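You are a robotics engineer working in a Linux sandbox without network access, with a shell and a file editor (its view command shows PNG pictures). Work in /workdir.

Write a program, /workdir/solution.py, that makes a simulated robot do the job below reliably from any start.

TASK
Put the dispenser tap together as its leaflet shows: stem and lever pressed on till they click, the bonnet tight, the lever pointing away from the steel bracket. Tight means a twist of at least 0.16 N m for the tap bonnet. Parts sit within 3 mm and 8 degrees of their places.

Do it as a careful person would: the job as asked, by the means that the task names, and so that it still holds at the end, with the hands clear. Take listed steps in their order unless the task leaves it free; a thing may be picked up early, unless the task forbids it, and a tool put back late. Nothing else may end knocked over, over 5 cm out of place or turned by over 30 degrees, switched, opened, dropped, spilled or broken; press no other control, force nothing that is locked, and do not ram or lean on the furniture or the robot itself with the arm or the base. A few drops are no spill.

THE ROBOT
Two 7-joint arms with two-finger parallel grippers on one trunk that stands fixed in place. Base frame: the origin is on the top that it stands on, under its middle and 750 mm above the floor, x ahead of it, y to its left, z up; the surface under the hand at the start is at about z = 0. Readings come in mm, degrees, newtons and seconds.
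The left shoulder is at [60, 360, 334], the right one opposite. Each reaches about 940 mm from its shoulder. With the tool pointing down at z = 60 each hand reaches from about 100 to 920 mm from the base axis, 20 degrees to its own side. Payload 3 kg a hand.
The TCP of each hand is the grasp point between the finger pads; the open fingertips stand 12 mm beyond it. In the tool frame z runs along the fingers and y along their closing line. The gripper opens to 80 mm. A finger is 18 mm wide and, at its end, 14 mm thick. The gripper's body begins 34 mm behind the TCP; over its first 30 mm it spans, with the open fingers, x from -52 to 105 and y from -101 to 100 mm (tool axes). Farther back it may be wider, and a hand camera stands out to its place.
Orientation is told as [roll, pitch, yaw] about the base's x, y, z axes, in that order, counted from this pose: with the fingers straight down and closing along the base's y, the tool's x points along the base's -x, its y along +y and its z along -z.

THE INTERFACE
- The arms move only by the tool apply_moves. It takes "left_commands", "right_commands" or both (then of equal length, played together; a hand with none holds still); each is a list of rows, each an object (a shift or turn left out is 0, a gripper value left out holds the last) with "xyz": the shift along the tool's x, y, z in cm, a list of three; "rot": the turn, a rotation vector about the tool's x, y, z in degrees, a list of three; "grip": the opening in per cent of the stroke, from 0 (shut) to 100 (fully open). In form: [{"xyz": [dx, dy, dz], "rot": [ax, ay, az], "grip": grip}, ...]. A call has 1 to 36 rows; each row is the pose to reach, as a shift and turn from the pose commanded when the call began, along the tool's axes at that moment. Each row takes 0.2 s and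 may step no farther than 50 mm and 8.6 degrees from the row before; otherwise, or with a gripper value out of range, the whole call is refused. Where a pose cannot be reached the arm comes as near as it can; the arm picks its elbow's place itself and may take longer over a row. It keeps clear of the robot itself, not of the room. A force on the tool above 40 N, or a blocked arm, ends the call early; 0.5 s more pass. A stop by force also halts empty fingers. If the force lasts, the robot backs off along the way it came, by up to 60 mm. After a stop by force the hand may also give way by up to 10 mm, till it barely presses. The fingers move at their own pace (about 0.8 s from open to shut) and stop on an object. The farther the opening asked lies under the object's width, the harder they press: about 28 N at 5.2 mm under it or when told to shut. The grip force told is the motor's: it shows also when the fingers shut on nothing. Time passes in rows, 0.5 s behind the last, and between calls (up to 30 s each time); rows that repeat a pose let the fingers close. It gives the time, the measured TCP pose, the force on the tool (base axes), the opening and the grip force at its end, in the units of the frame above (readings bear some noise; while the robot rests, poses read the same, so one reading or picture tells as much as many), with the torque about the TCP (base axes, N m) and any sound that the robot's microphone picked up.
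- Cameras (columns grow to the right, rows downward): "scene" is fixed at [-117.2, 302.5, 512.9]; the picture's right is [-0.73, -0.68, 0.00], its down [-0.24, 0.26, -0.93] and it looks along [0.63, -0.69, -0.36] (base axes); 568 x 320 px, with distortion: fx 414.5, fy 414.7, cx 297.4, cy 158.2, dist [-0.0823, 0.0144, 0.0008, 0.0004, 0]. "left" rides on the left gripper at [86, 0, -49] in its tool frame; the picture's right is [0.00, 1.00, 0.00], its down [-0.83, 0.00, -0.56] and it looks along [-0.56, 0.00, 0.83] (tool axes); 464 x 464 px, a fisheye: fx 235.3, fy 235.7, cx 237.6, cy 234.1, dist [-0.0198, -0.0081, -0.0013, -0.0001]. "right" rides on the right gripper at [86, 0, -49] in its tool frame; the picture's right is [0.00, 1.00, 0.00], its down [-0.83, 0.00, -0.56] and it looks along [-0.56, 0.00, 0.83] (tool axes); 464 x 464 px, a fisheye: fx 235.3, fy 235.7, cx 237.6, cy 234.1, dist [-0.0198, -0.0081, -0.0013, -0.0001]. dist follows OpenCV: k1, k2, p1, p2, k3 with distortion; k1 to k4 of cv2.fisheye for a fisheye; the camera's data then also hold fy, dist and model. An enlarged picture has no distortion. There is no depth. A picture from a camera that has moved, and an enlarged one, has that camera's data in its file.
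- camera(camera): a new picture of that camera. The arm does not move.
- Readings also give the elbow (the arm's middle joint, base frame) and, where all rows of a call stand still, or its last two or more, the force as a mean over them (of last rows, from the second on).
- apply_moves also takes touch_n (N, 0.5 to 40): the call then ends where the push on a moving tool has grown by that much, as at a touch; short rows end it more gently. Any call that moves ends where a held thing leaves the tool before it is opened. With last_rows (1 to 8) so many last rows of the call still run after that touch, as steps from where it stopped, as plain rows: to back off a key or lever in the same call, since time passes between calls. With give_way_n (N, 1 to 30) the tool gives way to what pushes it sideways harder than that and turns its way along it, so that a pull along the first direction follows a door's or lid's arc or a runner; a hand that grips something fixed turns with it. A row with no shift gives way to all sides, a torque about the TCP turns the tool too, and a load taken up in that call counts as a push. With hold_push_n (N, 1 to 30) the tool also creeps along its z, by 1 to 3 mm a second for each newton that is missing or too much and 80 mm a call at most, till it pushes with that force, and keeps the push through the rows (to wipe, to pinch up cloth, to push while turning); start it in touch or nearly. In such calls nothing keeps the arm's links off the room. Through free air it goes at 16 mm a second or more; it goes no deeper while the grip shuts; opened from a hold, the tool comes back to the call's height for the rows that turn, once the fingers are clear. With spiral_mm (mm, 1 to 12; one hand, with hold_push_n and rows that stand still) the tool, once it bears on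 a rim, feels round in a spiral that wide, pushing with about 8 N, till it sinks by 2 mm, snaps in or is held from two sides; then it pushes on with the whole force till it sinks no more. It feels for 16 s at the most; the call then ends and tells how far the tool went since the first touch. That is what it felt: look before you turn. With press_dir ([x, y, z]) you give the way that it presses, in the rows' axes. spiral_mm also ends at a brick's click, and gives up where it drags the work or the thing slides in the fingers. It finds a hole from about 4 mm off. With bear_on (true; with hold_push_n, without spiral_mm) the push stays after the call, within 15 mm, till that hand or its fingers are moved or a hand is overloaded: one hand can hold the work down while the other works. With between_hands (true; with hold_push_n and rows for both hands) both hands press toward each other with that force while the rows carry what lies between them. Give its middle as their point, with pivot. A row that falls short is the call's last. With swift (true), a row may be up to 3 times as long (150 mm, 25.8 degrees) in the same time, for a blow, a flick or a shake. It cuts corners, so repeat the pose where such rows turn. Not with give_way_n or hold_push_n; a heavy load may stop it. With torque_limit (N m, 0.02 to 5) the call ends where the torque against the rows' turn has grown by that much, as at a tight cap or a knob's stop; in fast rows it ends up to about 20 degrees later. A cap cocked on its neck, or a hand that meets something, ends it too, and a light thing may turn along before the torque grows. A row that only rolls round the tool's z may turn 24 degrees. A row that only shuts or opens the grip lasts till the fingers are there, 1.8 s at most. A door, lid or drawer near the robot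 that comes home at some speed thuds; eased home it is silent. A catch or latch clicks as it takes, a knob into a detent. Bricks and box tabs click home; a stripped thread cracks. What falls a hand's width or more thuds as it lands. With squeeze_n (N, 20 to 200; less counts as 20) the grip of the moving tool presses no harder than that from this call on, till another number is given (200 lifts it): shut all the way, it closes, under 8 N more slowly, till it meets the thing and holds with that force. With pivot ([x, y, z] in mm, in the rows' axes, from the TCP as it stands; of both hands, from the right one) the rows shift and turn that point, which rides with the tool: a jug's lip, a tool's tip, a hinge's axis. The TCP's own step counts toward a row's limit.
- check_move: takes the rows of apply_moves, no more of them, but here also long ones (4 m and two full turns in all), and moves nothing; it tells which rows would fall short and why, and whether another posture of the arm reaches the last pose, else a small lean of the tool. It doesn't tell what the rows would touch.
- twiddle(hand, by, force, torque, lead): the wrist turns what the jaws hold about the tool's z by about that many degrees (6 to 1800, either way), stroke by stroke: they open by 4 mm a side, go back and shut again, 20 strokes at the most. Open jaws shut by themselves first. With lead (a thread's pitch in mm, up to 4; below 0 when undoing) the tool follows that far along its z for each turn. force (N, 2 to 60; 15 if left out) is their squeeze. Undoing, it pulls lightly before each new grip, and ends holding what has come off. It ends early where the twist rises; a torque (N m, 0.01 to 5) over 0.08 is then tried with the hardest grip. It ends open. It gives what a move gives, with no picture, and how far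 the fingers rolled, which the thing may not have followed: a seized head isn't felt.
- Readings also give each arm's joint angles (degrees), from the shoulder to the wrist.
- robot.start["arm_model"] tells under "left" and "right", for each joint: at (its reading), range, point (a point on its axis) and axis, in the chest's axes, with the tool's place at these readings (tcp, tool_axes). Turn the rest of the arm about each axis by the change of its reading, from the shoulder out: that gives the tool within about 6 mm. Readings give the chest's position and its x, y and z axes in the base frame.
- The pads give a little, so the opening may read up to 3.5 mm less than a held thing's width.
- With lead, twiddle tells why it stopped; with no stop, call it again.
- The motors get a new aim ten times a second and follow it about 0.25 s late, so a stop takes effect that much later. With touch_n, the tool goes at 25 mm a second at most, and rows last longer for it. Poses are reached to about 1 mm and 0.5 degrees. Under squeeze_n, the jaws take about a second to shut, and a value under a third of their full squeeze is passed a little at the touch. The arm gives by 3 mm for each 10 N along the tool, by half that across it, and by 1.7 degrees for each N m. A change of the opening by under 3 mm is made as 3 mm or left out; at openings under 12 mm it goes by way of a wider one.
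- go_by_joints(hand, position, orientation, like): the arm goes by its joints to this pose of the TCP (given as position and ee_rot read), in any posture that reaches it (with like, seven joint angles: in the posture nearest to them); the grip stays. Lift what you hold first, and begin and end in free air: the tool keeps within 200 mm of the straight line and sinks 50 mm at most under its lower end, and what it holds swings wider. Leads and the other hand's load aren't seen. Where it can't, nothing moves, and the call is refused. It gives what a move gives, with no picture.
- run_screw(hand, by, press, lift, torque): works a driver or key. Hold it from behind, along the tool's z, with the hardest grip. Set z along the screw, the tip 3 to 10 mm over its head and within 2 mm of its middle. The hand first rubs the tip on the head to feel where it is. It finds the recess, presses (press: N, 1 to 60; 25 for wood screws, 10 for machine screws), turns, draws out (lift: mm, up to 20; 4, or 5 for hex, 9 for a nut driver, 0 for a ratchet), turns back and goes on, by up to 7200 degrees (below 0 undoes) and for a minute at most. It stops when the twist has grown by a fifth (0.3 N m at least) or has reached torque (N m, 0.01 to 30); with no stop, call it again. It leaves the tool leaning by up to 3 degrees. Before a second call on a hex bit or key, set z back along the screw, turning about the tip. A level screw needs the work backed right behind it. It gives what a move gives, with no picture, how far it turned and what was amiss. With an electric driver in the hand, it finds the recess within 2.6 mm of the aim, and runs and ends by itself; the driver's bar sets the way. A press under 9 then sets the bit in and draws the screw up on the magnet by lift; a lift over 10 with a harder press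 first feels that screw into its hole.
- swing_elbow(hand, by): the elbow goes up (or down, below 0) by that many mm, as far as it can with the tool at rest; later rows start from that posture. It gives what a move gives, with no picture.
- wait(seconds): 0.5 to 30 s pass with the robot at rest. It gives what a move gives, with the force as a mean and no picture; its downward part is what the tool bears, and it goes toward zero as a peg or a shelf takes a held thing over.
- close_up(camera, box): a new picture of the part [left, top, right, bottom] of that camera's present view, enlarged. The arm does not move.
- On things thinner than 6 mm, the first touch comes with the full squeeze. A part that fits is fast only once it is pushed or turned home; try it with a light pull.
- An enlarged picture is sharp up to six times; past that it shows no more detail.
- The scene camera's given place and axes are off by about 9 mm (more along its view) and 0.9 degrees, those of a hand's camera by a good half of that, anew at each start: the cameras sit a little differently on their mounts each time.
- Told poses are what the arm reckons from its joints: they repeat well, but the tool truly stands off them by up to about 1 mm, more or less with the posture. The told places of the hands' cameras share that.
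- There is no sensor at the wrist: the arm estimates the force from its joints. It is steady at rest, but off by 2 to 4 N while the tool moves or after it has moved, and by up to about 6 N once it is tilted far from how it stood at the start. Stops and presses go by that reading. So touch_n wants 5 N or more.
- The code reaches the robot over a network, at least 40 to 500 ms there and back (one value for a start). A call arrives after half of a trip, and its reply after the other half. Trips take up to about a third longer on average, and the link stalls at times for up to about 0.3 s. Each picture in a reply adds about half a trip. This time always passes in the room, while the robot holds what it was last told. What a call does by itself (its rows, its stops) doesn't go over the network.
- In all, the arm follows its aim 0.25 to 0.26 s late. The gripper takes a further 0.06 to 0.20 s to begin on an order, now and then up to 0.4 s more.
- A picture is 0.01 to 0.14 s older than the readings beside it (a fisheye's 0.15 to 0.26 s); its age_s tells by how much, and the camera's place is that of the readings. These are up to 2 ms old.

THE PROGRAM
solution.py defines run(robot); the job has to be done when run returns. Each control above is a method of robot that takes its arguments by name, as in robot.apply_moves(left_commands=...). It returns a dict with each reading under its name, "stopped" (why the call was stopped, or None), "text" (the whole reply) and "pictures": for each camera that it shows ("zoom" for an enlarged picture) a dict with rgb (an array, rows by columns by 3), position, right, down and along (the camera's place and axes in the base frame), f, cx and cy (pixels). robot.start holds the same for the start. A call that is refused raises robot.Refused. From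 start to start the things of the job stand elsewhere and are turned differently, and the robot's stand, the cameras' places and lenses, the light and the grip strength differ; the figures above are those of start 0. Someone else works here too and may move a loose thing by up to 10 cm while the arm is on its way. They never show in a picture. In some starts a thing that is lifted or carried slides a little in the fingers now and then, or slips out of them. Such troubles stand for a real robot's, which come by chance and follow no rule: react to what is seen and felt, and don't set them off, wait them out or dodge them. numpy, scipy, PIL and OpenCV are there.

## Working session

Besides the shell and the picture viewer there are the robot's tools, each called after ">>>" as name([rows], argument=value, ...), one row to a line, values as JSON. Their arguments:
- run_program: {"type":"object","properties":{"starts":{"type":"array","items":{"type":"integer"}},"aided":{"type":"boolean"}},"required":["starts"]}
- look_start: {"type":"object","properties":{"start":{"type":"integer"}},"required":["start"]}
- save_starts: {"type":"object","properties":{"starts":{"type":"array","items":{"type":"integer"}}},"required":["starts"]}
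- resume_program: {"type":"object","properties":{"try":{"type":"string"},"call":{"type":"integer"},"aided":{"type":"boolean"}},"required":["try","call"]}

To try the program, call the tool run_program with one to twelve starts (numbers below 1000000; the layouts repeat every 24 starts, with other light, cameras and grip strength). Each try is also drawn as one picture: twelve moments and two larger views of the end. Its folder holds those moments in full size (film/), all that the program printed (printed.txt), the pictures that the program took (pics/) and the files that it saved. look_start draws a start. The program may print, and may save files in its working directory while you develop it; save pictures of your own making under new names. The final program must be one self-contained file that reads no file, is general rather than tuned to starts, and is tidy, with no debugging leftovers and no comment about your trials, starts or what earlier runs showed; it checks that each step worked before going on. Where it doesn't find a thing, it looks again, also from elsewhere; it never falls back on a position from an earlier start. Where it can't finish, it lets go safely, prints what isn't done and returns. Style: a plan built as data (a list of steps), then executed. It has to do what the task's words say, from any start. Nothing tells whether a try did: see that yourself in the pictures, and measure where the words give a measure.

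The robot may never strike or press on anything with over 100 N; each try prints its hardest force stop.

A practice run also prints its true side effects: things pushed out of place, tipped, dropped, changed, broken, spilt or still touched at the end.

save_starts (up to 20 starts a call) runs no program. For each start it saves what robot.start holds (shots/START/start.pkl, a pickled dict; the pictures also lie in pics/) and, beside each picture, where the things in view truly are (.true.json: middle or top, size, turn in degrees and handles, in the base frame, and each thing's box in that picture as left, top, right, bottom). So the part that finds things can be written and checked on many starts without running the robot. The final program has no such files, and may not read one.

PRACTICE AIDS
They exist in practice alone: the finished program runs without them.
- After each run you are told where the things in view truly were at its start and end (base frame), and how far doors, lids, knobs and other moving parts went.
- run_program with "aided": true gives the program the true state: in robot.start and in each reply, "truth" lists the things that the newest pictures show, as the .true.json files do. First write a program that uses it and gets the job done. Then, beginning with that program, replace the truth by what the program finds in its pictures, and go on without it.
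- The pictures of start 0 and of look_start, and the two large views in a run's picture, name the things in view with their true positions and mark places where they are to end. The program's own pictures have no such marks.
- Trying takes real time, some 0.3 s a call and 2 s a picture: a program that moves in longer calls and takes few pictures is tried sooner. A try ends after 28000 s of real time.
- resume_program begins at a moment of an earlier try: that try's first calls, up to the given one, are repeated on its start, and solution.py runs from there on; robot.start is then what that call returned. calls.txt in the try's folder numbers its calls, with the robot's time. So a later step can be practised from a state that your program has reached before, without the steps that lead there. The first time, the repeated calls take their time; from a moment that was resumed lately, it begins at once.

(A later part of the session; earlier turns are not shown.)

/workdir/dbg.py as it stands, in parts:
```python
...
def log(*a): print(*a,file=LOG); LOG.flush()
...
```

```bash
cd /workdir; cat > lg.sh <<'EOF'
#!/bin/bash
# lg.sh RUN START [pattern-from] [lines] : log without plain moves
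f=/workdir/runs/$(printf %03d $1)_start$2/log.txt
if [ -n "$3" ]; then sed -n "/$3/,\$p" $f; else cat $f; fi | grep -v "^#" | sed 's/  */ /g' | cut -c1-${5:-170} | head -${4:-200}
EOF
cat > lf.sh <<'EOF'
#!/bin/bash
# lf.sh RUN START pattern-from lines : full log
sed -n "/$3/,\$p" /workdir/runs/$(printf %03d $1)_start$2/log.txt | sed 's/  */ /g' | cut -c1-${5:-170} | head -$4
EOF
chmod +x lg.sh lf.sh; ./lf.sh 24 0 "PICK seal" 18; echo; ./lg.sh 24 1 "STEP put the spring" 32; echo; ./lg.sh 24 2 "STEP put the stem" 26
```

```text
PICK seal cup cost 8 point [ 0. 0. 15.] w 19.8 pitch 15 lean 15 goal [ 283.1 -537.6 21.7] open 29.8 q [ 24. 16. -40. 157. 141. -4. 100.] 28s
#35 t40 ap 2 [ 468.5 -384.9 303. ] F [-4. -1.4 0.1] -0.15 op 29.8 0 
#36 t42 go [ 405.4 -328.5 257.7] [25,0,-39,136,33,95,10] F [-3.1 0.3 0.9] -0.2 op 29.8 0 dev 9 
#37 t44 go [ 374.9 -285. 239.7] [36,-14,-60,162,65,81,25] F [ 0.2 -1.7 2.1] -0.02 op 29.8 0 dev 1 
#38 t46 go [ 437. -441.1 114.7] [34,2,-54,159,103,39,62] F [-1.7 0.3 0.1] -0.06 op 29.8 0 dev 4 
#39 t47 go [ 283.3 -537.3 66.4] [24,16,-40,157,139,-4,102] F [0.1 0.6 0.3] 0.02 op 29.8 0 dev 2 
#40 t48 ap 2 [ 283.4 -537.3 66.4] F [0. 0.7 0.4] 0.02 op 29.8 0 
 o0 look seal cup mid [ 284.2 -539.4 10. ] tilt 0.0 az -86 yaw 113.5 sup 0.98 TRUE [284.0, -540.0, 10.0] tilt 0
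#42 t50 ap 4 [ 283.3 -537.5 43.9] F [-1.5 -0.6 0.4] 0.12 op 29.8 0 
 o1 look seal cup mid [ 284.1 -539.4 10.1] tilt 0.0 az -68 yaw 103.8 sup 0.98 TRUE [284.0, -540.0, 10.0] tilt 0
#44 t52 ap 5 tou=7 [ 284. -538. 33.1] F [-0.9 0.6 -0.3] 0.18 op 29.8 0 
#45 t53 ap 4 tou=7 [ 283.5 -537.2 25.8] F [-1.9 -0.2 -0.8] 0.14 op 29.8 0 
#46 t54 ap 3 tou=7 [ 283.9 -538.3 22.1] F [-3.1 0. -1.3] 0.16 op 29.8 0 
#47 t56 ap 2 [ 283.9 -538.3 21.9] [24,28,-38,155,143,5,103] F [-3.2 0. -1.4] 0.17 op 13.0 28 STOP stopped in row 2 : the held thing left the tool; the commanded pose is 
#48 t57 ap 2 [ 283.8 -538.3 21.9] F [-3.3 0. -1.3] 0.16 op 30.0 0 
FAILED the seal cup is not in the fingers
#49 t59 ap 9 [ 283.8 -538.1 66.6] F [-1.4 0. -0.3] 0.05 op 30.0 0 
#50 t61 ap 2 [ 283.8 -538.1 66.5] F [-1.3 0. -0.3] 0.02 op 60.0 0 

STEP put the spring over the stem call 159 cpu 36
PICK spring cost 6 point [0. 0. 7.5] w 14 pitch 5 lean 5 goal [ 411.2 -394.8 14.5] open 24.0 q [ 55. 16. -50. 158. 62. 19. 51.] 1s
 o17 look spring mid [ 407.4 -401. -4.2] tilt 5.4 az 85 yaw -111.1 sup 0.82 TRUE [411.0, -393.0, 6.0] tilt 0
PICK NONE spring mid [ 407.4 -401. -4.2] tilt 5.4 az 85 yaw -105.0
FAILED the hand has no room round the spring
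 tap [ 337.3 -314. -1. ] by [-0.8 0.1 0. ] sight [-0.4 0.3 -0.9]
 o18 INTAP spring [ 1. -3.2 68.7] tilt 26.0 yaw 178.0 sup 0.43 TRUE [411.0, -393.0, 6.0] tilt 0
 tap [ 336.9 -314.8 -1. ] by [-1.1 -0.8 0.1] sight [-0.3 -0.4 -0.9]
 o19 INTAP spring [ 2.2 1.9 65. ] tilt 13.3 yaw 179.9 sup 0.37 TRUE [411.0, -393.0, 6.0] tilt 0
PICK spring cost 10 point [0. 0. 7.5] w 14 pitch 15 lean 2 goal [ 341.8 -312.3 83.9] open 24.0 q [-48. 12. 66. 148. 154. -28. 49.] 2s
 o20 look spring mid [ 344.3 -312.9 70.9] tilt 13.3 az -6 yaw 174.4 sup 0.47 TRUE [411.0, -393.0, 6.0] tilt 0
 o21 look spring mid [ 345.4 -315.4 70.9] tilt 13.3 az -24 yaw 152.8 sup 0.51 TRUE [411.0, -393.0, 6.0] tilt 0
PICK spring cost 9 point [0. 0. 7.5] w 14 pitch 15 lean 2 goal [ 345.5 -315.4 83.9] open 24.0 q [-46. 12. 64. 147. 154. -29. 64.] 4s
 o22 look spring mid [ 345.1 -313.6 70.9] tilt 13.3 az -34 yaw 146.1 sup 0.44 TRUE [411.0, -393.0, 6.0] tilt 0
 o23 look spring mid [ 350.4 -315.9 79.1] tilt 22.1 az -70 yaw 127.6 sup 0.44 TRUE [411.0, -393.0, 6.0] tilt 0
PICK spring cost 9 point [0. 0. 7.5] w 14 pitch 15 lean 19 goal [ 349.7 -318.5 89.2] open 31.1 q [-86. 27. 89. 151. 154. -23. 37.] 1s
 o24 look spring mid [ 344. -321.1 79.1] tilt 22.1 az -33 yaw -151.4 sup 0.48 TRUE [411.0, -393.0, 6.0] tilt 0
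PICK spring cost 6 point [0. 0. 7.5] w 14 pitch 15 lean 37 goal [ 347.7 -324.1 86.1] open 26.3 q [-89. -33. 89. 152. 50. 79. 5.] 2s
 o25 look spring mid [ 339.9 -313.7 79.1] tilt 22.1 az -20 yaw -35.7 sup 0.63 TRUE [411.0, -393.0, 6.0] tilt 0
PICK spring cost 7 point [0. 0. 7.5] w 14 pitch 5 lean 27 goal [ 343.4 -314.9 86.7] open 24.0 q [-72. -31. 81. 157. 44. 68. -11.] 2s
 o26 look spring mid [ 337.6 -312.5 79.1] tilt 22.1 az 23 yaw 22.6 sup 0.46 TRUE [411.0, -393.0, 6.0] tilt 0
PICK spring cost 7 point [0. 0. 7.5] w 14 pitch 5 lean 27 goal [ 341.1 -311.1 86.7] open 24.0 q [-63. -30. 82. 157. 28. 60. -33.] 2s
 o27 look spring mid [ 333.1 -318. 79.1] tilt 22.1 az -18 yaw -18.2 sup 0.46 TRUE [411.0, -393.0, 6.0] tilt 0
PICK spring cost 13 point [0. 0. 7.5] w 14 pitch 10 lean 26 goal [ 334.5 -322.2 91.4] open 32.7 q [-64. -30. 78. 158. 33. 64. -79.] 12s
 o28 look spring mid [ 331.9 -334. 105.5] tilt 37.4 az -75 yaw 19.8 sup 0.48 TRUE [411.0, -393.0, 6.0] tilt 0
PICK spring cost 8 point [0. 0. 7.5] w 14 pitch 15 lean 52 goal [ 333.5 -340.3 111. ] open 24.0 q [-104. -57. 86. 156. 71. 115. -1.] 1s
 o29 look spring mid [ 337.4 -338.3 105.5] tilt 37.4 az -81 yaw -80.9 sup 0.35 TRUE [411.0, -393.0, 6.0] tilt 0
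PICK spring cost 8 point [0. 0. 7.5] w 14 pitch 15 lean 52 goal [ 338.4 -344.7 111. ] open 24.0 q [-103. -46. 84. 158. 70. 104. 5.] 1s
 o30 look spring mid [ 340.2 -344.8 105.5] tilt 37.5 az -89 yaw -88.5 sup 0.42 TRUE [411.0, -393.0, 6.0] tilt 0
PICK spring cost 9 point [0. 0. 7.5] w 14 pitch 15 lean 52 goal [ 340.4 -351.2 111. ] open 24.0 q [-100. -36. 79. 161. 70. 95. 11.] 2s
 o31 look spring mid [ 341.6 -348.1 105.5] tilt 37.5 az -88 yaw -88.2 sup 0.49 TRUE [411.0, -393.0, 6.0] tilt 0
 o32 look spring mid [ 342. -348.8 92.3] tilt 48.1 az -86 yaw -78.8 sup 0.45 TRUE [411.0, -393.0, 6.0] tilt 0

STEP put the stem into the seal cup call 75 cpu 18
PICK stem cost 33 point [ 0. 0. 27.] w 6.8 pitch 115 lean 17 goal [ 417.5 -611. 13.9] open 33.9 q [ -8. 21. -33. 156. -40. -13. -130.] 8s
 o6 look stem mid [ 416. -605.3 6.1] tilt 98.2 az -67 yaw -67.1 sup 0.82 TRUE [417.0, -605.0, 6.0] tilt 98
 o7 look stem mid [ 416.2 -605.2 6.1] tilt 98.2 az -67 yaw -66.8 sup 0.84 TRUE [417.0, -605.0, 6.0] tilt 98
 o8 held stem mid [ 413.5 -605.7 6.5] tilt 99.5 az -48 yaw -47.9 sup 0.83 point [-0.8 0. 9.1] moved [-0.9 -0.2 -0.5] [-0.2 -1.3 0.4] TRUE [414.0, -606.0, 7.0] tilt 99
LAY_DOWN call 92
 o9 held stem mid [ 420.2 -525.1 50.8] tilt 98.0 az -180 yaw -179.9 sup 0.83 point [-0.8 0. 9.1] moved [ 0. -0. -0.1] [-0. 0.1 0. ] TRUE [420.0, -525.0, 51.0] tilt 98
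LET_GO call 100
PICK stem cost 5 point [ 0. 0. 27.] w 6.8 pitch 85 lean 13 goal [ 410.3 -525. 13.6] open 16.8 q [ 68. 63. -75. 154. 107. 59. -91.] 1s
 o10 look stem mid [ 419.7 -524.8 6.1] tilt 98.2 az -180 yaw -179.7 sup 0.86 TRUE [420.0, -525.0, 6.0] tilt 98
 o11 look stem mid [ 419.5 -524.9 6.1] tilt 98.3 az -179 yaw -179.8 sup 0.80 TRUE [420.0, -525.0, 6.0] tilt 98
 o12 held stem mid [ 422. -524.9 5.9] tilt 99.3 az -179 yaw 179.4 sup 0.74 point [-1.9 -0.1 10. ] moved [-2.3 -0. 1. ] [-0. -1. -0.1] TRUE [420.0, -525.0, 6.0] tilt 98
FAILED the stem is not in the fingers
 tap [ 288. -365.1 -0.1] by [0.1 0. 0.1] sight [-0.5 0. -0.9]
 o13 INTAP stem [-1.9 5.4 59.8] tilt 15.5 yaw -176.7 sup 0.27 TRUE [419.0, -321.0, 6.0] tilt 98
 tap [ 287.7 -365. -0. ] by [-0.2 0.1 0.1] sight [ 0.7 -0. -0.7]
 o14 INTAP stem [-3.9 -6.1 57.6] tilt 17.4 yaw 177.6 sup 0.22 TRUE [419.0, -321.0, 6.0] tilt 98
SURVEY tap [ 287.9 -365.1 -0.1] board [ 297.7 -544.9 0.2] 
 lever mid [ 375.8 -427.1 6. ] tilt 22.0 az 46 yaw 46.4 TRUE [377.0, -427.0, 6.0] tilt 22 
 stem mid [ 419.1 -321.7 6.1] tilt 98.2 az 105 yaw -75.2 TRUE [419.0, -321.0, 6.0] tilt 98 
 bonnet mid [ 200.6 -624. 10.5] tilt 0.1 az -62 yaw -3.5 TRUE [201.0, -624.0, 10.0] tilt 0 
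 spring mid [ 276.2 -517.4 20.1] tilt 0.0 az -72 yaw 0.2 TRUE [277.0, -517.0, 20.0] tilt 0
PICK NONE stem mid [ 419.1 -321.7 6.1] tilt 98.2 az 105 yaw -75.2
FAILED the hand has no room round the stem
 tap [ 287.8 -365.1 -0.1] by [-0.1 -0. 0. ] sight [-0.5 0. -0.9]
 o15 INTAP stem [-2.9 2.8 60. ] tilt 19.2 yaw -179.6 sup 0.32 TRUE [419.0, -321.0, 6.0] tilt 98
```

```bash
cd /workdir && ./lg.sh 24 3 "STEP put the lever" 6; grep -B3 REFUSED runs/024_start3/log.txt | cut -c1-200; echo; ./lg.sh 24 4 "STEP put the seal" 34; grep -B2 -A1 "passed its" runs/024_start4/log.txt | cut -c1-220; echo;  ./lg.sh 24 5 "STEP put the spring" 22;  ./lg.sh 24 5 "STEP put the lever" 6
```

```text
STEP put the lever on the stem, pointing away from the bracket call 384 cpu 37
PICK lever cost 18 point [ 0. 0. 10.] w 17.9 pitch -15 lean 12 goal [ 344.7 -593.9 15.1] open 31.3 q [-129. -43. 114. 156. 94. 28. -18.] 1s
 o34 look lever mid [ 336.8 -575.2 11.6] tilt 4.7 az -83 yaw 118.6 sup 0.83 TRUE [337.0, -576.0, 11.0] tilt 4
 o35 look lever mid [ 336.8 -574.7 11.5] tilt 4.6 az -83 yaw 118.3 sup 0.87 TRUE [337.0, -576.0, 11.0] tilt 4
 o36 held lever mid [ 339. -572.3 11.6] tilt 3.7 az -83 yaw 109.6 sup 0.76 point [ 6.6 -0.3 6. ] moved [ 1.3 0.3 -0.6] [ -1.4 -1.1 -11.2] TRUE [339.0, -574.0, 11.0] tilt 
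FAILED the hand has no room to work there
  o29 held bonnet mid [ 454.7 -539.9   10.4] tilt 0.2 az -77 yaw -44.9 sup 0.92 point [ 0.2 -0.   5.2] moved [ 0.   0.4 -0. ] [-0.3  0.2  0. ] TRUE [454.0, -540.0, 10.0] tilt 0
#250 t329 ap 9  [ 454.4 -539.9   58.6]  F [ 0.7  2.8 -0.3] -0.19 op 35.1 26   head pan, tilt: [-48.9, 51.2]
#251 t331 go   [ 480.  -508.4  131.2] [17,8,-46,156,-50,-7,50] F [ 1.   1.1 -0.2] -0.18 op 35.1 26  dev 6  head pan, tilt: [-48.9, 51.2]
REFUSED go_by_joints it found no way there; nothing moved [ 51.4  -0.6 -84.1 159.3 -99.  -21.4  78.5]

STEP put the seal cup into the body call 34 cpu 45
PICK seal cup cost 7 point [ 0. 0. 15.] w 19.8 pitch 15 lean 15 goal [ 459.8 -385.2 21.7] open 29.8 q [ 78. 45. -73. 151. 94. 51. 56.] 9s
 o0 look seal cup mid [ 462. -382.7 10. ] tilt 0.0 az 45 yaw -120.2 sup 0.96 TRUE [462.0, -384.0, 10.0] tilt 0
 o1 look seal cup mid [ 461.9 -382.5 10. ] tilt 0.0 az 51 yaw -112.6 sup 0.98 TRUE [462.0, -384.0, 10.0] tilt 0
 o2 held seal cup mid [ 461.1 -382.7 9.9] tilt 0.1 az 160 yaw -127.4 sup 0.54 point [-0.2 -0.8 6.8] moved [-0.7 -0.5 -0. ] [0. 0. 0.] TRUE [462.0, -384.0, 10.0] tilt 1
 o3 held seal cup mid [ 337.3 -215.3 118.8] tilt 0.3 az 135 yaw -179.9 sup 0.54 point [-0.2 0.5 7. ] moved [-0. 1.3 0.2] [-0.1 0.1 -0. ] TRUE [338.0, -216.0, 119.0] tilt 
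FEEL_IN call 57
 o4 held seal cup mid [ 336.6 -214.2 89.4] tilt 0.4 az 170 yaw -180.0 sup 0.54 point [-0.2 0.4 7.1] moved [-0. -0.1 0.1] [0. 0.2 0. ] TRUE [337.0, -215.0, 90.0] tilt 1
 tap [ 336.2 -213.7 -0.2] by [-0.6 0.8 -0. ] sight [-0.6 -0. -0.8]
SUNK push 6.8 held at [ 336.8 -213.7 64.3]
LET_GO call 70
 tap [ 336.4 -214.1 -0.2] by [-0.1 -0.1 -0. ] sight [-0.6 0. -0.8]
 o5 INTAP seal cup [-2.9 1.3 59.5] tilt 21.6 yaw -170.9 sup 0.56 TRUE [338.0, -215.0, 68.0] tilt 14
 tap [ 337.3 -214.2 -0.1] by [ 0.8 -0.2 0.1] sight [ 0.6 -0. -0.8]
 o6 INTAP seal cup [-1.4 1.4 57.9] tilt 14.3 yaw 175.5 sup 0.75 TRUE [338.0, -215.0, 68.0] tilt 14
FAILED the seal cup does not sit in the tap
PICK seal cup cost 11 point [ 0. 0. 15.] w 19.8 pitch 30 lean 44 goal [ 339.2 -215.4 85.5] open 29.8 q [ 76. 7. -64. 151. 39. 68. 16.] 0s
 o7 look seal cup mid [ 337.6 -214.3 67.6] tilt 14.3 az -35 yaw -35.1 sup 0.99 TRUE [338.0, -215.0, 68.0] tilt 14
 o8 look seal cup mid [ 337.8 -214.2 67.6] tilt 14.2 az -33 yaw -33.0 sup 0.95 TRUE [338.0, -215.0, 68.0] tilt 14
FAILED the seal cup is not in the fingers
 tap [ 336.7 -214.5 -0.2] by [-0. -0.4 -0. ] sight [ 0.5 0.3 -0.8]
 o9 INTAP seal cup [-1.2 1.7 57.7] tilt 14.2 yaw -179.9 sup 0.83 TRUE [338.0, -215.0, 68.0] tilt 14
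 tap [ 336.1 -213.9 -0.2] by [-0.6 0.3 0. ] sight [-0.6 -0. -0.8]
 o10 INTAP seal cup [-1.4 1.7 57.9] tilt 14.5 yaw -178.5 sup 0.77 TRUE [338.0, -215.0, 68.0] tilt 14
PICK seal cup cost 16 point [ 0. 0. 15.] w 19.8 pitch 15 lean 0 goal [ 342.4 -217.4 84.4] open 29.8 q [ -34. -35. 77. 167. 60. 39. -158.] 1s
 o11 look seal cup mid [ 336.7 -214.2 67.6] tilt 14.5 az -34 yaw 145.9 sup 0.93 TRUE [338.0, -215.0, 68.0] tilt 14
 o12 look seal cup mid [ 336.6 -214.1 67.6] tilt 14.6 az -34 yaw 144.8 sup 0.95 TRUE [338.0, -215.0, 68.0] tilt 14
 o13 held seal cup mid [ 336.8 -213.6 67.6] tilt 14.0 az -34 yaw 145.0 sup 0.60 point [-5. -0.5 11.9] moved [-0.1 -0.6 -0. ] [-0.2 0.6 -0.1] TRUE [338.0, -215.0, 68.0] ti
 o14 held seal cup mid [ 336.3 -214.2 114.1] tilt 0.7 az 24 yaw 45.1 sup 0.50 point [-5. 0. 11.9] moved [-0. 0.5 0.1] [-0.1 0.7 -0. ] TRUE [336.0, -215.0, 115.0] tilt 1
FEEL_IN call 133
 o15 held seal cup mid [ 336.3 -213.4 89.2] tilt 0.3 az 96 yaw 45.3 sup 0.49 point [-5. 0.6 11.9] moved [-0. 0.5 -0. ] [0.3 0. 0.1] TRUE [336.0, -215.0, 90.0] tilt 1
 tap [ 337.5 -214.8 -0.1] by [ 1. -0.7 0.1] sight [ 0.4 0.4 -0.8]
SUNK push 1.7 held at [ 337.8 -214.5 59.4]
LET_GO call 147
#178 t249 ap 4 tou=7 [ 438.  -319.2   18.9]  F [-2.1  0.9  1.1] 0.22 op 37.0 0   
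#179 t250 ap 3 tou=7 [ 437.7 -320.    15.1]  F [-1.   2.3  3.5] 0.04 op 37.0 0   
#180 t252 ap 2  [ 437.3 -320.4   15. ] [49,26,-35,150,116,27,39] F [-2.8 -0.3  1.5] 0.14 op 12.6 37  STOP stopped in row 2 : the force on the tool passed its limit at 40 N (the 
  o20 held stem mid [ 446.3 -310.8    6.1] tilt 98.0 az 45 yaw 46.4 sup 0.25 point [ 0.6 -0.4  8.4] moved [ 0.1 -0.2  0.1] [ 0.1  0.1 -0.2] TRUE [445.0, -308.0, 6.0] tilt 99

STEP put the spring over the stem call 123 cpu 30
PICK spring cost 5 point [0. 0. 7.5] w 14 pitch 5 lean 5 goal [ 405.3 -394.7 28.5] open 24.0 q [-100. -28. 107. 157. 64. 35. 0.] 1s
 o12 look spring mid [ 408.2 -397.9 13.5] tilt 2.2 az 98 yaw -48.7 sup 0.90 TRUE [404.0, -395.0, 20.0] tilt 0
PICK spring cost 6 point [0. 0. 7.5] w 14 pitch 15 lean 13 goal [ 409.4 -399. 26.8] open 24.0 q [-104. -38. 105. 152. 66. 53. -4.] 3s
 o13 look spring mid [ 403.3 -400.6 9.5] tilt 22.8 az -141 yaw -67.3 sup 0.22 TRUE [344.0, -360.0, 20.0] tilt 0
FAILED the spring is not where it was
 tap [ 338.5 -213.8 0.2] by [-0. -0.1 0.2] sight [ 0.4 0.3 -0.9]
 o14 INTAP spring [-2.4 -1.9 70.4] tilt 23.1 yaw -177.0 sup 0.42 TRUE [344.0, -360.0, 20.0] tilt 0
 tap [ 338.6 -214.4 0. ] by [ 0.1 -0.6 0.1] sight [-0.2 -0.4 -0.9]
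 o15 INTAP spring [-1.5 -2.5 66.7] tilt 25.0 yaw -175.6 sup 0.35 TRUE [344.0, -360.0, 20.0] tilt 0
PICK spring cost 12 point [0. 0. 7.5] w 14 pitch 30 lean 5 goal [ 336.7 -213.7 85.1] open 24.0 q [-33. -35. 75. 167. 66. 43. 63.] 3s
 o16 look spring mid [ 334.2 -213.1 72.2] tilt 25.0 az 96 yaw -84.0 sup 0.49 TRUE [344.0, -360.0, 20.0] tilt 0
 o17 look spring mid [ 334.1 -212.1 72.2] tilt 25.0 az 99 yaw -79.5 sup 0.63 TRUE [344.0, -360.0, 20.0] tilt 0
FAILED the spring is not in the fingers
 tap [ 338.6 -214.9 -0. ] by [ 0. -1. 0.] sight [-0.5 -0. -0.9]
 o18 INTAP spring [ 2.1 -0.2 68.6] tilt 23.3 yaw -176.6 sup 0.43 TRUE [344.0, -360.0, 20.0] tilt 0
 tap [ 338.6 -214. 0.1] by [ 0.1 -0. 0.2] sight [ 0.4 -0.2 -0.9]
 o19 INTAP spring [-0.8 -1. 66. ] tilt 22.4 yaw -177.1 sup 0.29 TRUE [344.0, -360.0, 20.0] tilt 0
SURVEY tap [ 338.6 -214. -0. ] board [ 348.4 -394. -0.8] 
 lever mid [ 253.7 -473.4 5.9] tilt 22.0 az 26 yaw 25.7 TRUE [253.0, -473.0, 6.0] tilt 22 
 bonnet mid [ 335.1 -284. 10.4] tilt 0.0 az 55 yaw -1.0 TRUE [336.0, -285.0, 10.0] tilt 0 
 spring mid [ 344.6 -361. 20. ] tilt 0.0 az 155 yaw -1.5 TRUE [344.0, -360.0, 20.0] tilt 0
STEP put the lever on the stem, pointing away from the bracket call 420 cpu 54
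PICK lever cost 14 point [ 0. 0. 10.] w 17.9 pitch 15 lean 37 goal [ 242.5 -476.2 17.4] open 52.3 q [-118. -49. 118. 152. -154. -22. 92.] 0s
 o33 look lever mid [ 254.2 -472.8 5.9] tilt 21.9 az 26 yaw 26.1 sup 0.86 TRUE [253.0, -473.0, 6.0] tilt 22
 o34 look lever mid [ 254.6 -472.5 6. ] tilt 21.7 az 26 yaw 26.0 sup 0.88 TRUE [253.0, -473.0, 6.0] tilt 22
 o35 held lever mid [ 253.7 -460.4 7. ] tilt 20.6 az 63 yaw 52.7 sup 0.76 point [-5.4 0. 1.2] moved [-5.7 0. -5. ] [-4.1 -1. 11.8] TRUE [253.0, -461.0, 6.0] tilt 21
FAILED the hand has no room to work there
```

```bash
cd /workdir && ls && ls src runs | head -80 && wc -l src/* && cat mk.sh dbg.py
```

```text
__pycache__
ba.py
ba2.py
dbg.py
dev.py
ex1.py
ex2.py
ex3.py
ex4.py
ex5.py
ex6.py
ex7.py
ex8.py
ex9.py
exl.py
exlib.py
geo.py
lf.sh
lg.sh
lib0.py
mk.sh
mont.py
ov.py
padfit.py
padfit2.py
pics
runs
shapefit.py
shots
solution.py
src
src_v1
start0
t1.py
t2.py
t3.py
t4.py
t5.py
t6.py
t7.py
t8.py
t9.py
tab.py
v
runs:
002_start1
004_start0
005_start0
006_start0
007_start6
007_start8
007_start9
008_start8
008_start9
009_start1
009_start11
009_start16
009_start3
010_start1
012_start24
012_start25
012_start26
012_start27
012_start28
012_start29
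012_start30
012_start31
012_start32
012_start33
012_start34
012_start35
013_start36
013_start37
013_start38
013_start39
013_start40
013_start41
013_start42
013_start43
013_start44
013_start45
013_start46
013_start47
014_start16
015_start16
016_start16
017_start16
018_start16
019_start16
020_start16
021_start16
022_start16
023_start16
024_start0
024_start1
024_start2
024_start3
024_start4
024_start5

src:
a_core.py
b_models.py
c_vision.py
d_kinematics.py
e_collision.py
g_arm.py
h_eye.py
i_survey.py
j_plan.py
k_hand.py
l_job.py
  178 src/a_core.py
  144 src/b_models.py
  185 src/c_vision.py
   86 src/d_kinematics.py
   88 src/e_collision.py
   78 src/g_arm.py
   69 src/h_eye.py
  378 src/i_survey.py
  306 src/j_plan.py
  385 src/k_hand.py
   37 src/l_job.py
 1934 total
#!/bin/bash
# mk.sh [extra files]: builds solution.py
cd /workdir; cat src/[a-z]_*.py "$@" > solution.py; python3 -m py_compile solution.py


# ================================================================ development overlay
import pickle, time, traceback
np.set_printoptions(suppress=True,linewidth=200,precision=1)
LOG=open('log.txt','w')
def log(*a): print(*a,file=LOG); LOG.flush()
NCALL=[0]; CROPS=[]; WK=[]
def overlay(view,pairs,label,extra=None):
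    im=view.rgb.astype(np.float32); im=(255*np.clip(im/np.percentile(im,99.5),0,1)**0.7).astype(np.uint8)
    for (model,frame),col in zip(pairs,((0,255,0),(255,0,255),(255,255,0))):
        for u in view.project(carry(frame,model.seen(view,frame)[0])):
            cv2.circle(im,(int(round(u[0]*16)),int(round(u[1]*16))),10,col,-1,cv2.LINE_AA,4)
    n=len(CROPS); CROPS.append(n)
    cv2.putText(im,'%d %s'%(n,label),(4,18),0,0.6,(0,0,0),4); cv2.putText(im,'%d %s'%(n,label),(4,18),0,0.6,(255,255,0),1)
    cv2.imwrite('o%03d.jpg'%n,im[...,::-1])
    w=WK[0].world
    pickle.dump(dict(pic={k:v for k,v in view.picture.items()},tool=view.tool,op=view.opening,camera=view.camera,frames=[f for m,f in pairs],label=label,extra=extra,
        tap=w.tap,board=w.board,places={p.name:f for p,f in w.places.items()},truth=dict(WK[0].robot.truth)),open('o%03d.pkl'%n,'wb'))
    return n
class Spy:
    def __init__(s,r): s.r=r; s.start=r.start if 'right' in r.start.get('pictures',{}) else {**r.wait(seconds=0.5),'pictures':r.camera(camera='right')['pictures']}; s.Refused=r.Refused; s.truth={}
    def __getattr__(s,name):
        f=getattr(s.r,name)
        def g(**k):
            try: r=f(**k)
            except s.Refused as e: log('REFUSED',name,str(e)[:300],k.get('like') and np.array(k['like'])); raise
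            NCALL[0]+=1
            for t in r.get('truth',[]) or []: s.truth[t['name']]=t
            if name not in('camera','close_up','check_move'):
                o=' '.join('%s=%s'%(a[:3],b) for a,b in k.items() if a not in('right_commands','left_commands','hand','position','orientation','like'))
                x=[l for l in r['text'].split('\n') if l and not l.strip().startswith(('left','right_','chest','clock','truth','right joints allow','stopped','stops so far'))]
                q=np.array(r['right_joint angles']); dev=' dev %.0f'%abs(q-k['like']).max() if k.get('like') else ''
                log('#%d t%.0f'%(NCALL[0],r['clock']),name[:2],len(k.get('right_commands',[])) or '',o,np.array(r['right_position']),str(q.round().astype(int).tolist()).replace(' ','') if name[0]=='g' or r['stopped'] else '','F',np.array(r['right_wrist_force']),r['right_torque'][2],'op',r['right_opening'],round(r['right_grip_force']),dev,('STOP '+r['stopped'].replace('(right hand)','')[:70]) if r['stopped'] else '',' / '.join(x)[:300])
            return r
        return g
def pz(part,f): return '%s mid %s tilt %.1f az %.0f yaw %.1f'%(part.name,carry(f,part.middle),angle(f[:3,2],Z),yaw_of(f[:3,2]),yaw_of(f[:3,0]))
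_TN={'seal cup':'seal cup','stem':'valve stem','spring':'tap spring','bonnet':'tap bonnet','lever':'blue tap lever'}
def tru(part):
    t=WK[0].robot.truth.get(_TN[part.name]); return 'TRUE %s tilt %s'%(t['centre'],t.get('tilt')) if t else ''
_fh=fit_held
def fit_held(part,view,guess,grip,lifted):
    f,s=_fh(part,view,guess,grip,lifted); n=overlay(view,[(part.shape,f)],'held %.2f'%s,(part.name,guess,grip.point,grip.tool,grip.width,lifted))
    a,b=inverse(view.tool)@guess,inverse(view.tool)@f
    log('  o%d held'%n,pz(part,f),'sup %.2f'%s,'point',carry(b,grip.point),'moved',carry(b,grip.point)-carry(a,grip.point),difference(a,b)[3:],tru(part)); return f,s
_ol=or_leaning
def or_leaning(part,views,frame,support):
    f,s=_ol(part,views,frame,support)
    if len(views)==1: log('  o%d look'%overlay(views[0],[(part.shape,f)],'look %.2f'%s,(part.name,)),pz(part,f),'sup %.2f'%s,tru(part))
    return f,s
_fi=fit_in_tap
def fit_in_tap(part,views,tap):
    f,s=_fi(part,views,tap)
    log('  o%d INTAP'%overlay(views[-1],[(part.shape,f)],'in %.2f'%s,(part.name,)),part.name,(f-tap)[:3,3]+Z*tap[2,3],'tilt %.1f yaw %.1f'%(angle(f[:3,2],Z),yaw_of(f[:3,0])),'sup %.2f'%s,tru(part)); return f,s
_ti=Worker.tap_in
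def _tap_in(self,view):
    t=self.world.tap; f=_ti(self,view); log('  tap',f[:3,3],'by',difference(t,f)[:3],'sight',unit(self.world.tap[:3,3]+70*Z-view.eye)); return f
Worker.tap_in=_tap_in
_rd=World.read
def _read(self,st):
    _rd(self,st); log('SURVEY tap',self.tap[:3,3],'board',None if self.board is None else self.board[:3,3],*['\n    '+pz(p,f)+' '+tru(p) for p,f in self.places.items()])
World.read=_read
def pitch_of(g): return round(float(np.degrees(np.arctan2(g.tool[2,0],-g.tool[2,2]))))
_bp=Planner.best_pick
def _best(self,frame):
    t=time.time(); r=_bp(self,frame)
    if r[1] is None: log('PICK NONE',pz(self.part,frame))
    else:
        same,grip,reach=r[1]
        log('PICK',self.part.name,'cost %.0f'%r[0],'point',grip.point,'w',grip.width,'rough'*grip.rough,'pitch',pitch_of(grip),'lean %.0f'%angle(reach.goal[:3,2],-Z),'goal',reach.goal[:3,3],'open %.1f'%reach.opening,'q',reach.joints.round(),'%.0fs'%(time.time()-t))
    return r
Planner.best_pick=_best
def _wrap(name,after=None):
    f=getattr(Worker,name)
    def g(self,*a):
        r=f(self,*a); after(self,r); return r
    def h(self,*a):
        log(name.upper(),'call',NCALL[0]); return f(self,*a)
    setattr(Worker,name,g if after else h)
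for _n in ('lay_down','feel_in','press','let_go'): _wrap(_n)
_wrap('twist',lambda w,r: log('TWIST %.2f'%r))
_sk=Arm.sink
def _sink(self,*a):
    r=_sk(self,*a); w=WK[0]; log('SUNK push %.1f'%r,'' if w.part is None else 'held at %s'%w.held()[:3,3]); return r
Arm.sink=_sink
def _save(w):
    W=w.world
    pickle.dump(dict(mount=w.eye.mount,tap=W.tap,board=W.board,fixed=[(s.shape.clouds,s.margin) for s in W.fixed],places={p.name:f for p,f in W.places.items()},seated={p.name:h for p,h in W.seated.items()},clicked=[p.name for p in w.clicked]),open('state%d.pkl'%NCALL[0],'wb'))
def _load(w,path):
    d=pickle.load(open(path,'rb')); W=w.world; N={p.name:p for p in PARTS}
    w.eye.mount,W.tap,W.board=d['mount'],d['tap'],d['board']; W.fixed=[Solid(c,margin=m) for c,m in d['fixed']]
    W.places={N[k]:f for k,f in d['places'].items()}; W.seated={N[k]:h for k,h in d['seated'].items()}; w.clicked={N[k] for k in d['clicked']}
_co=carry_out
RESUME=None
def carry_out(worker,aim,action,*things):
    if not WK:
        WK.append(worker)
        if RESUME: _load(worker,RESUME[0])
    if RESUME and aim in [s[0] for s in PLAN[:RESUME[1]]]: return True
    log('STEP',aim,'call',NCALL[0],'cpu %.0f'%time.process_time()); _save(worker)
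    def act(w,*t):
        try: return action(w,*t)
        except Failed as e: log('FAILED',e); raise
    return _co(worker,aim,act,*things)
_run=run
def run(robot):
    try: _run(Spy(robot)); log('END call',NCALL[0],'cpu %.0f'%time.process_time())
    except Exception: log('CRASH',traceback.format_exc()); raise
```

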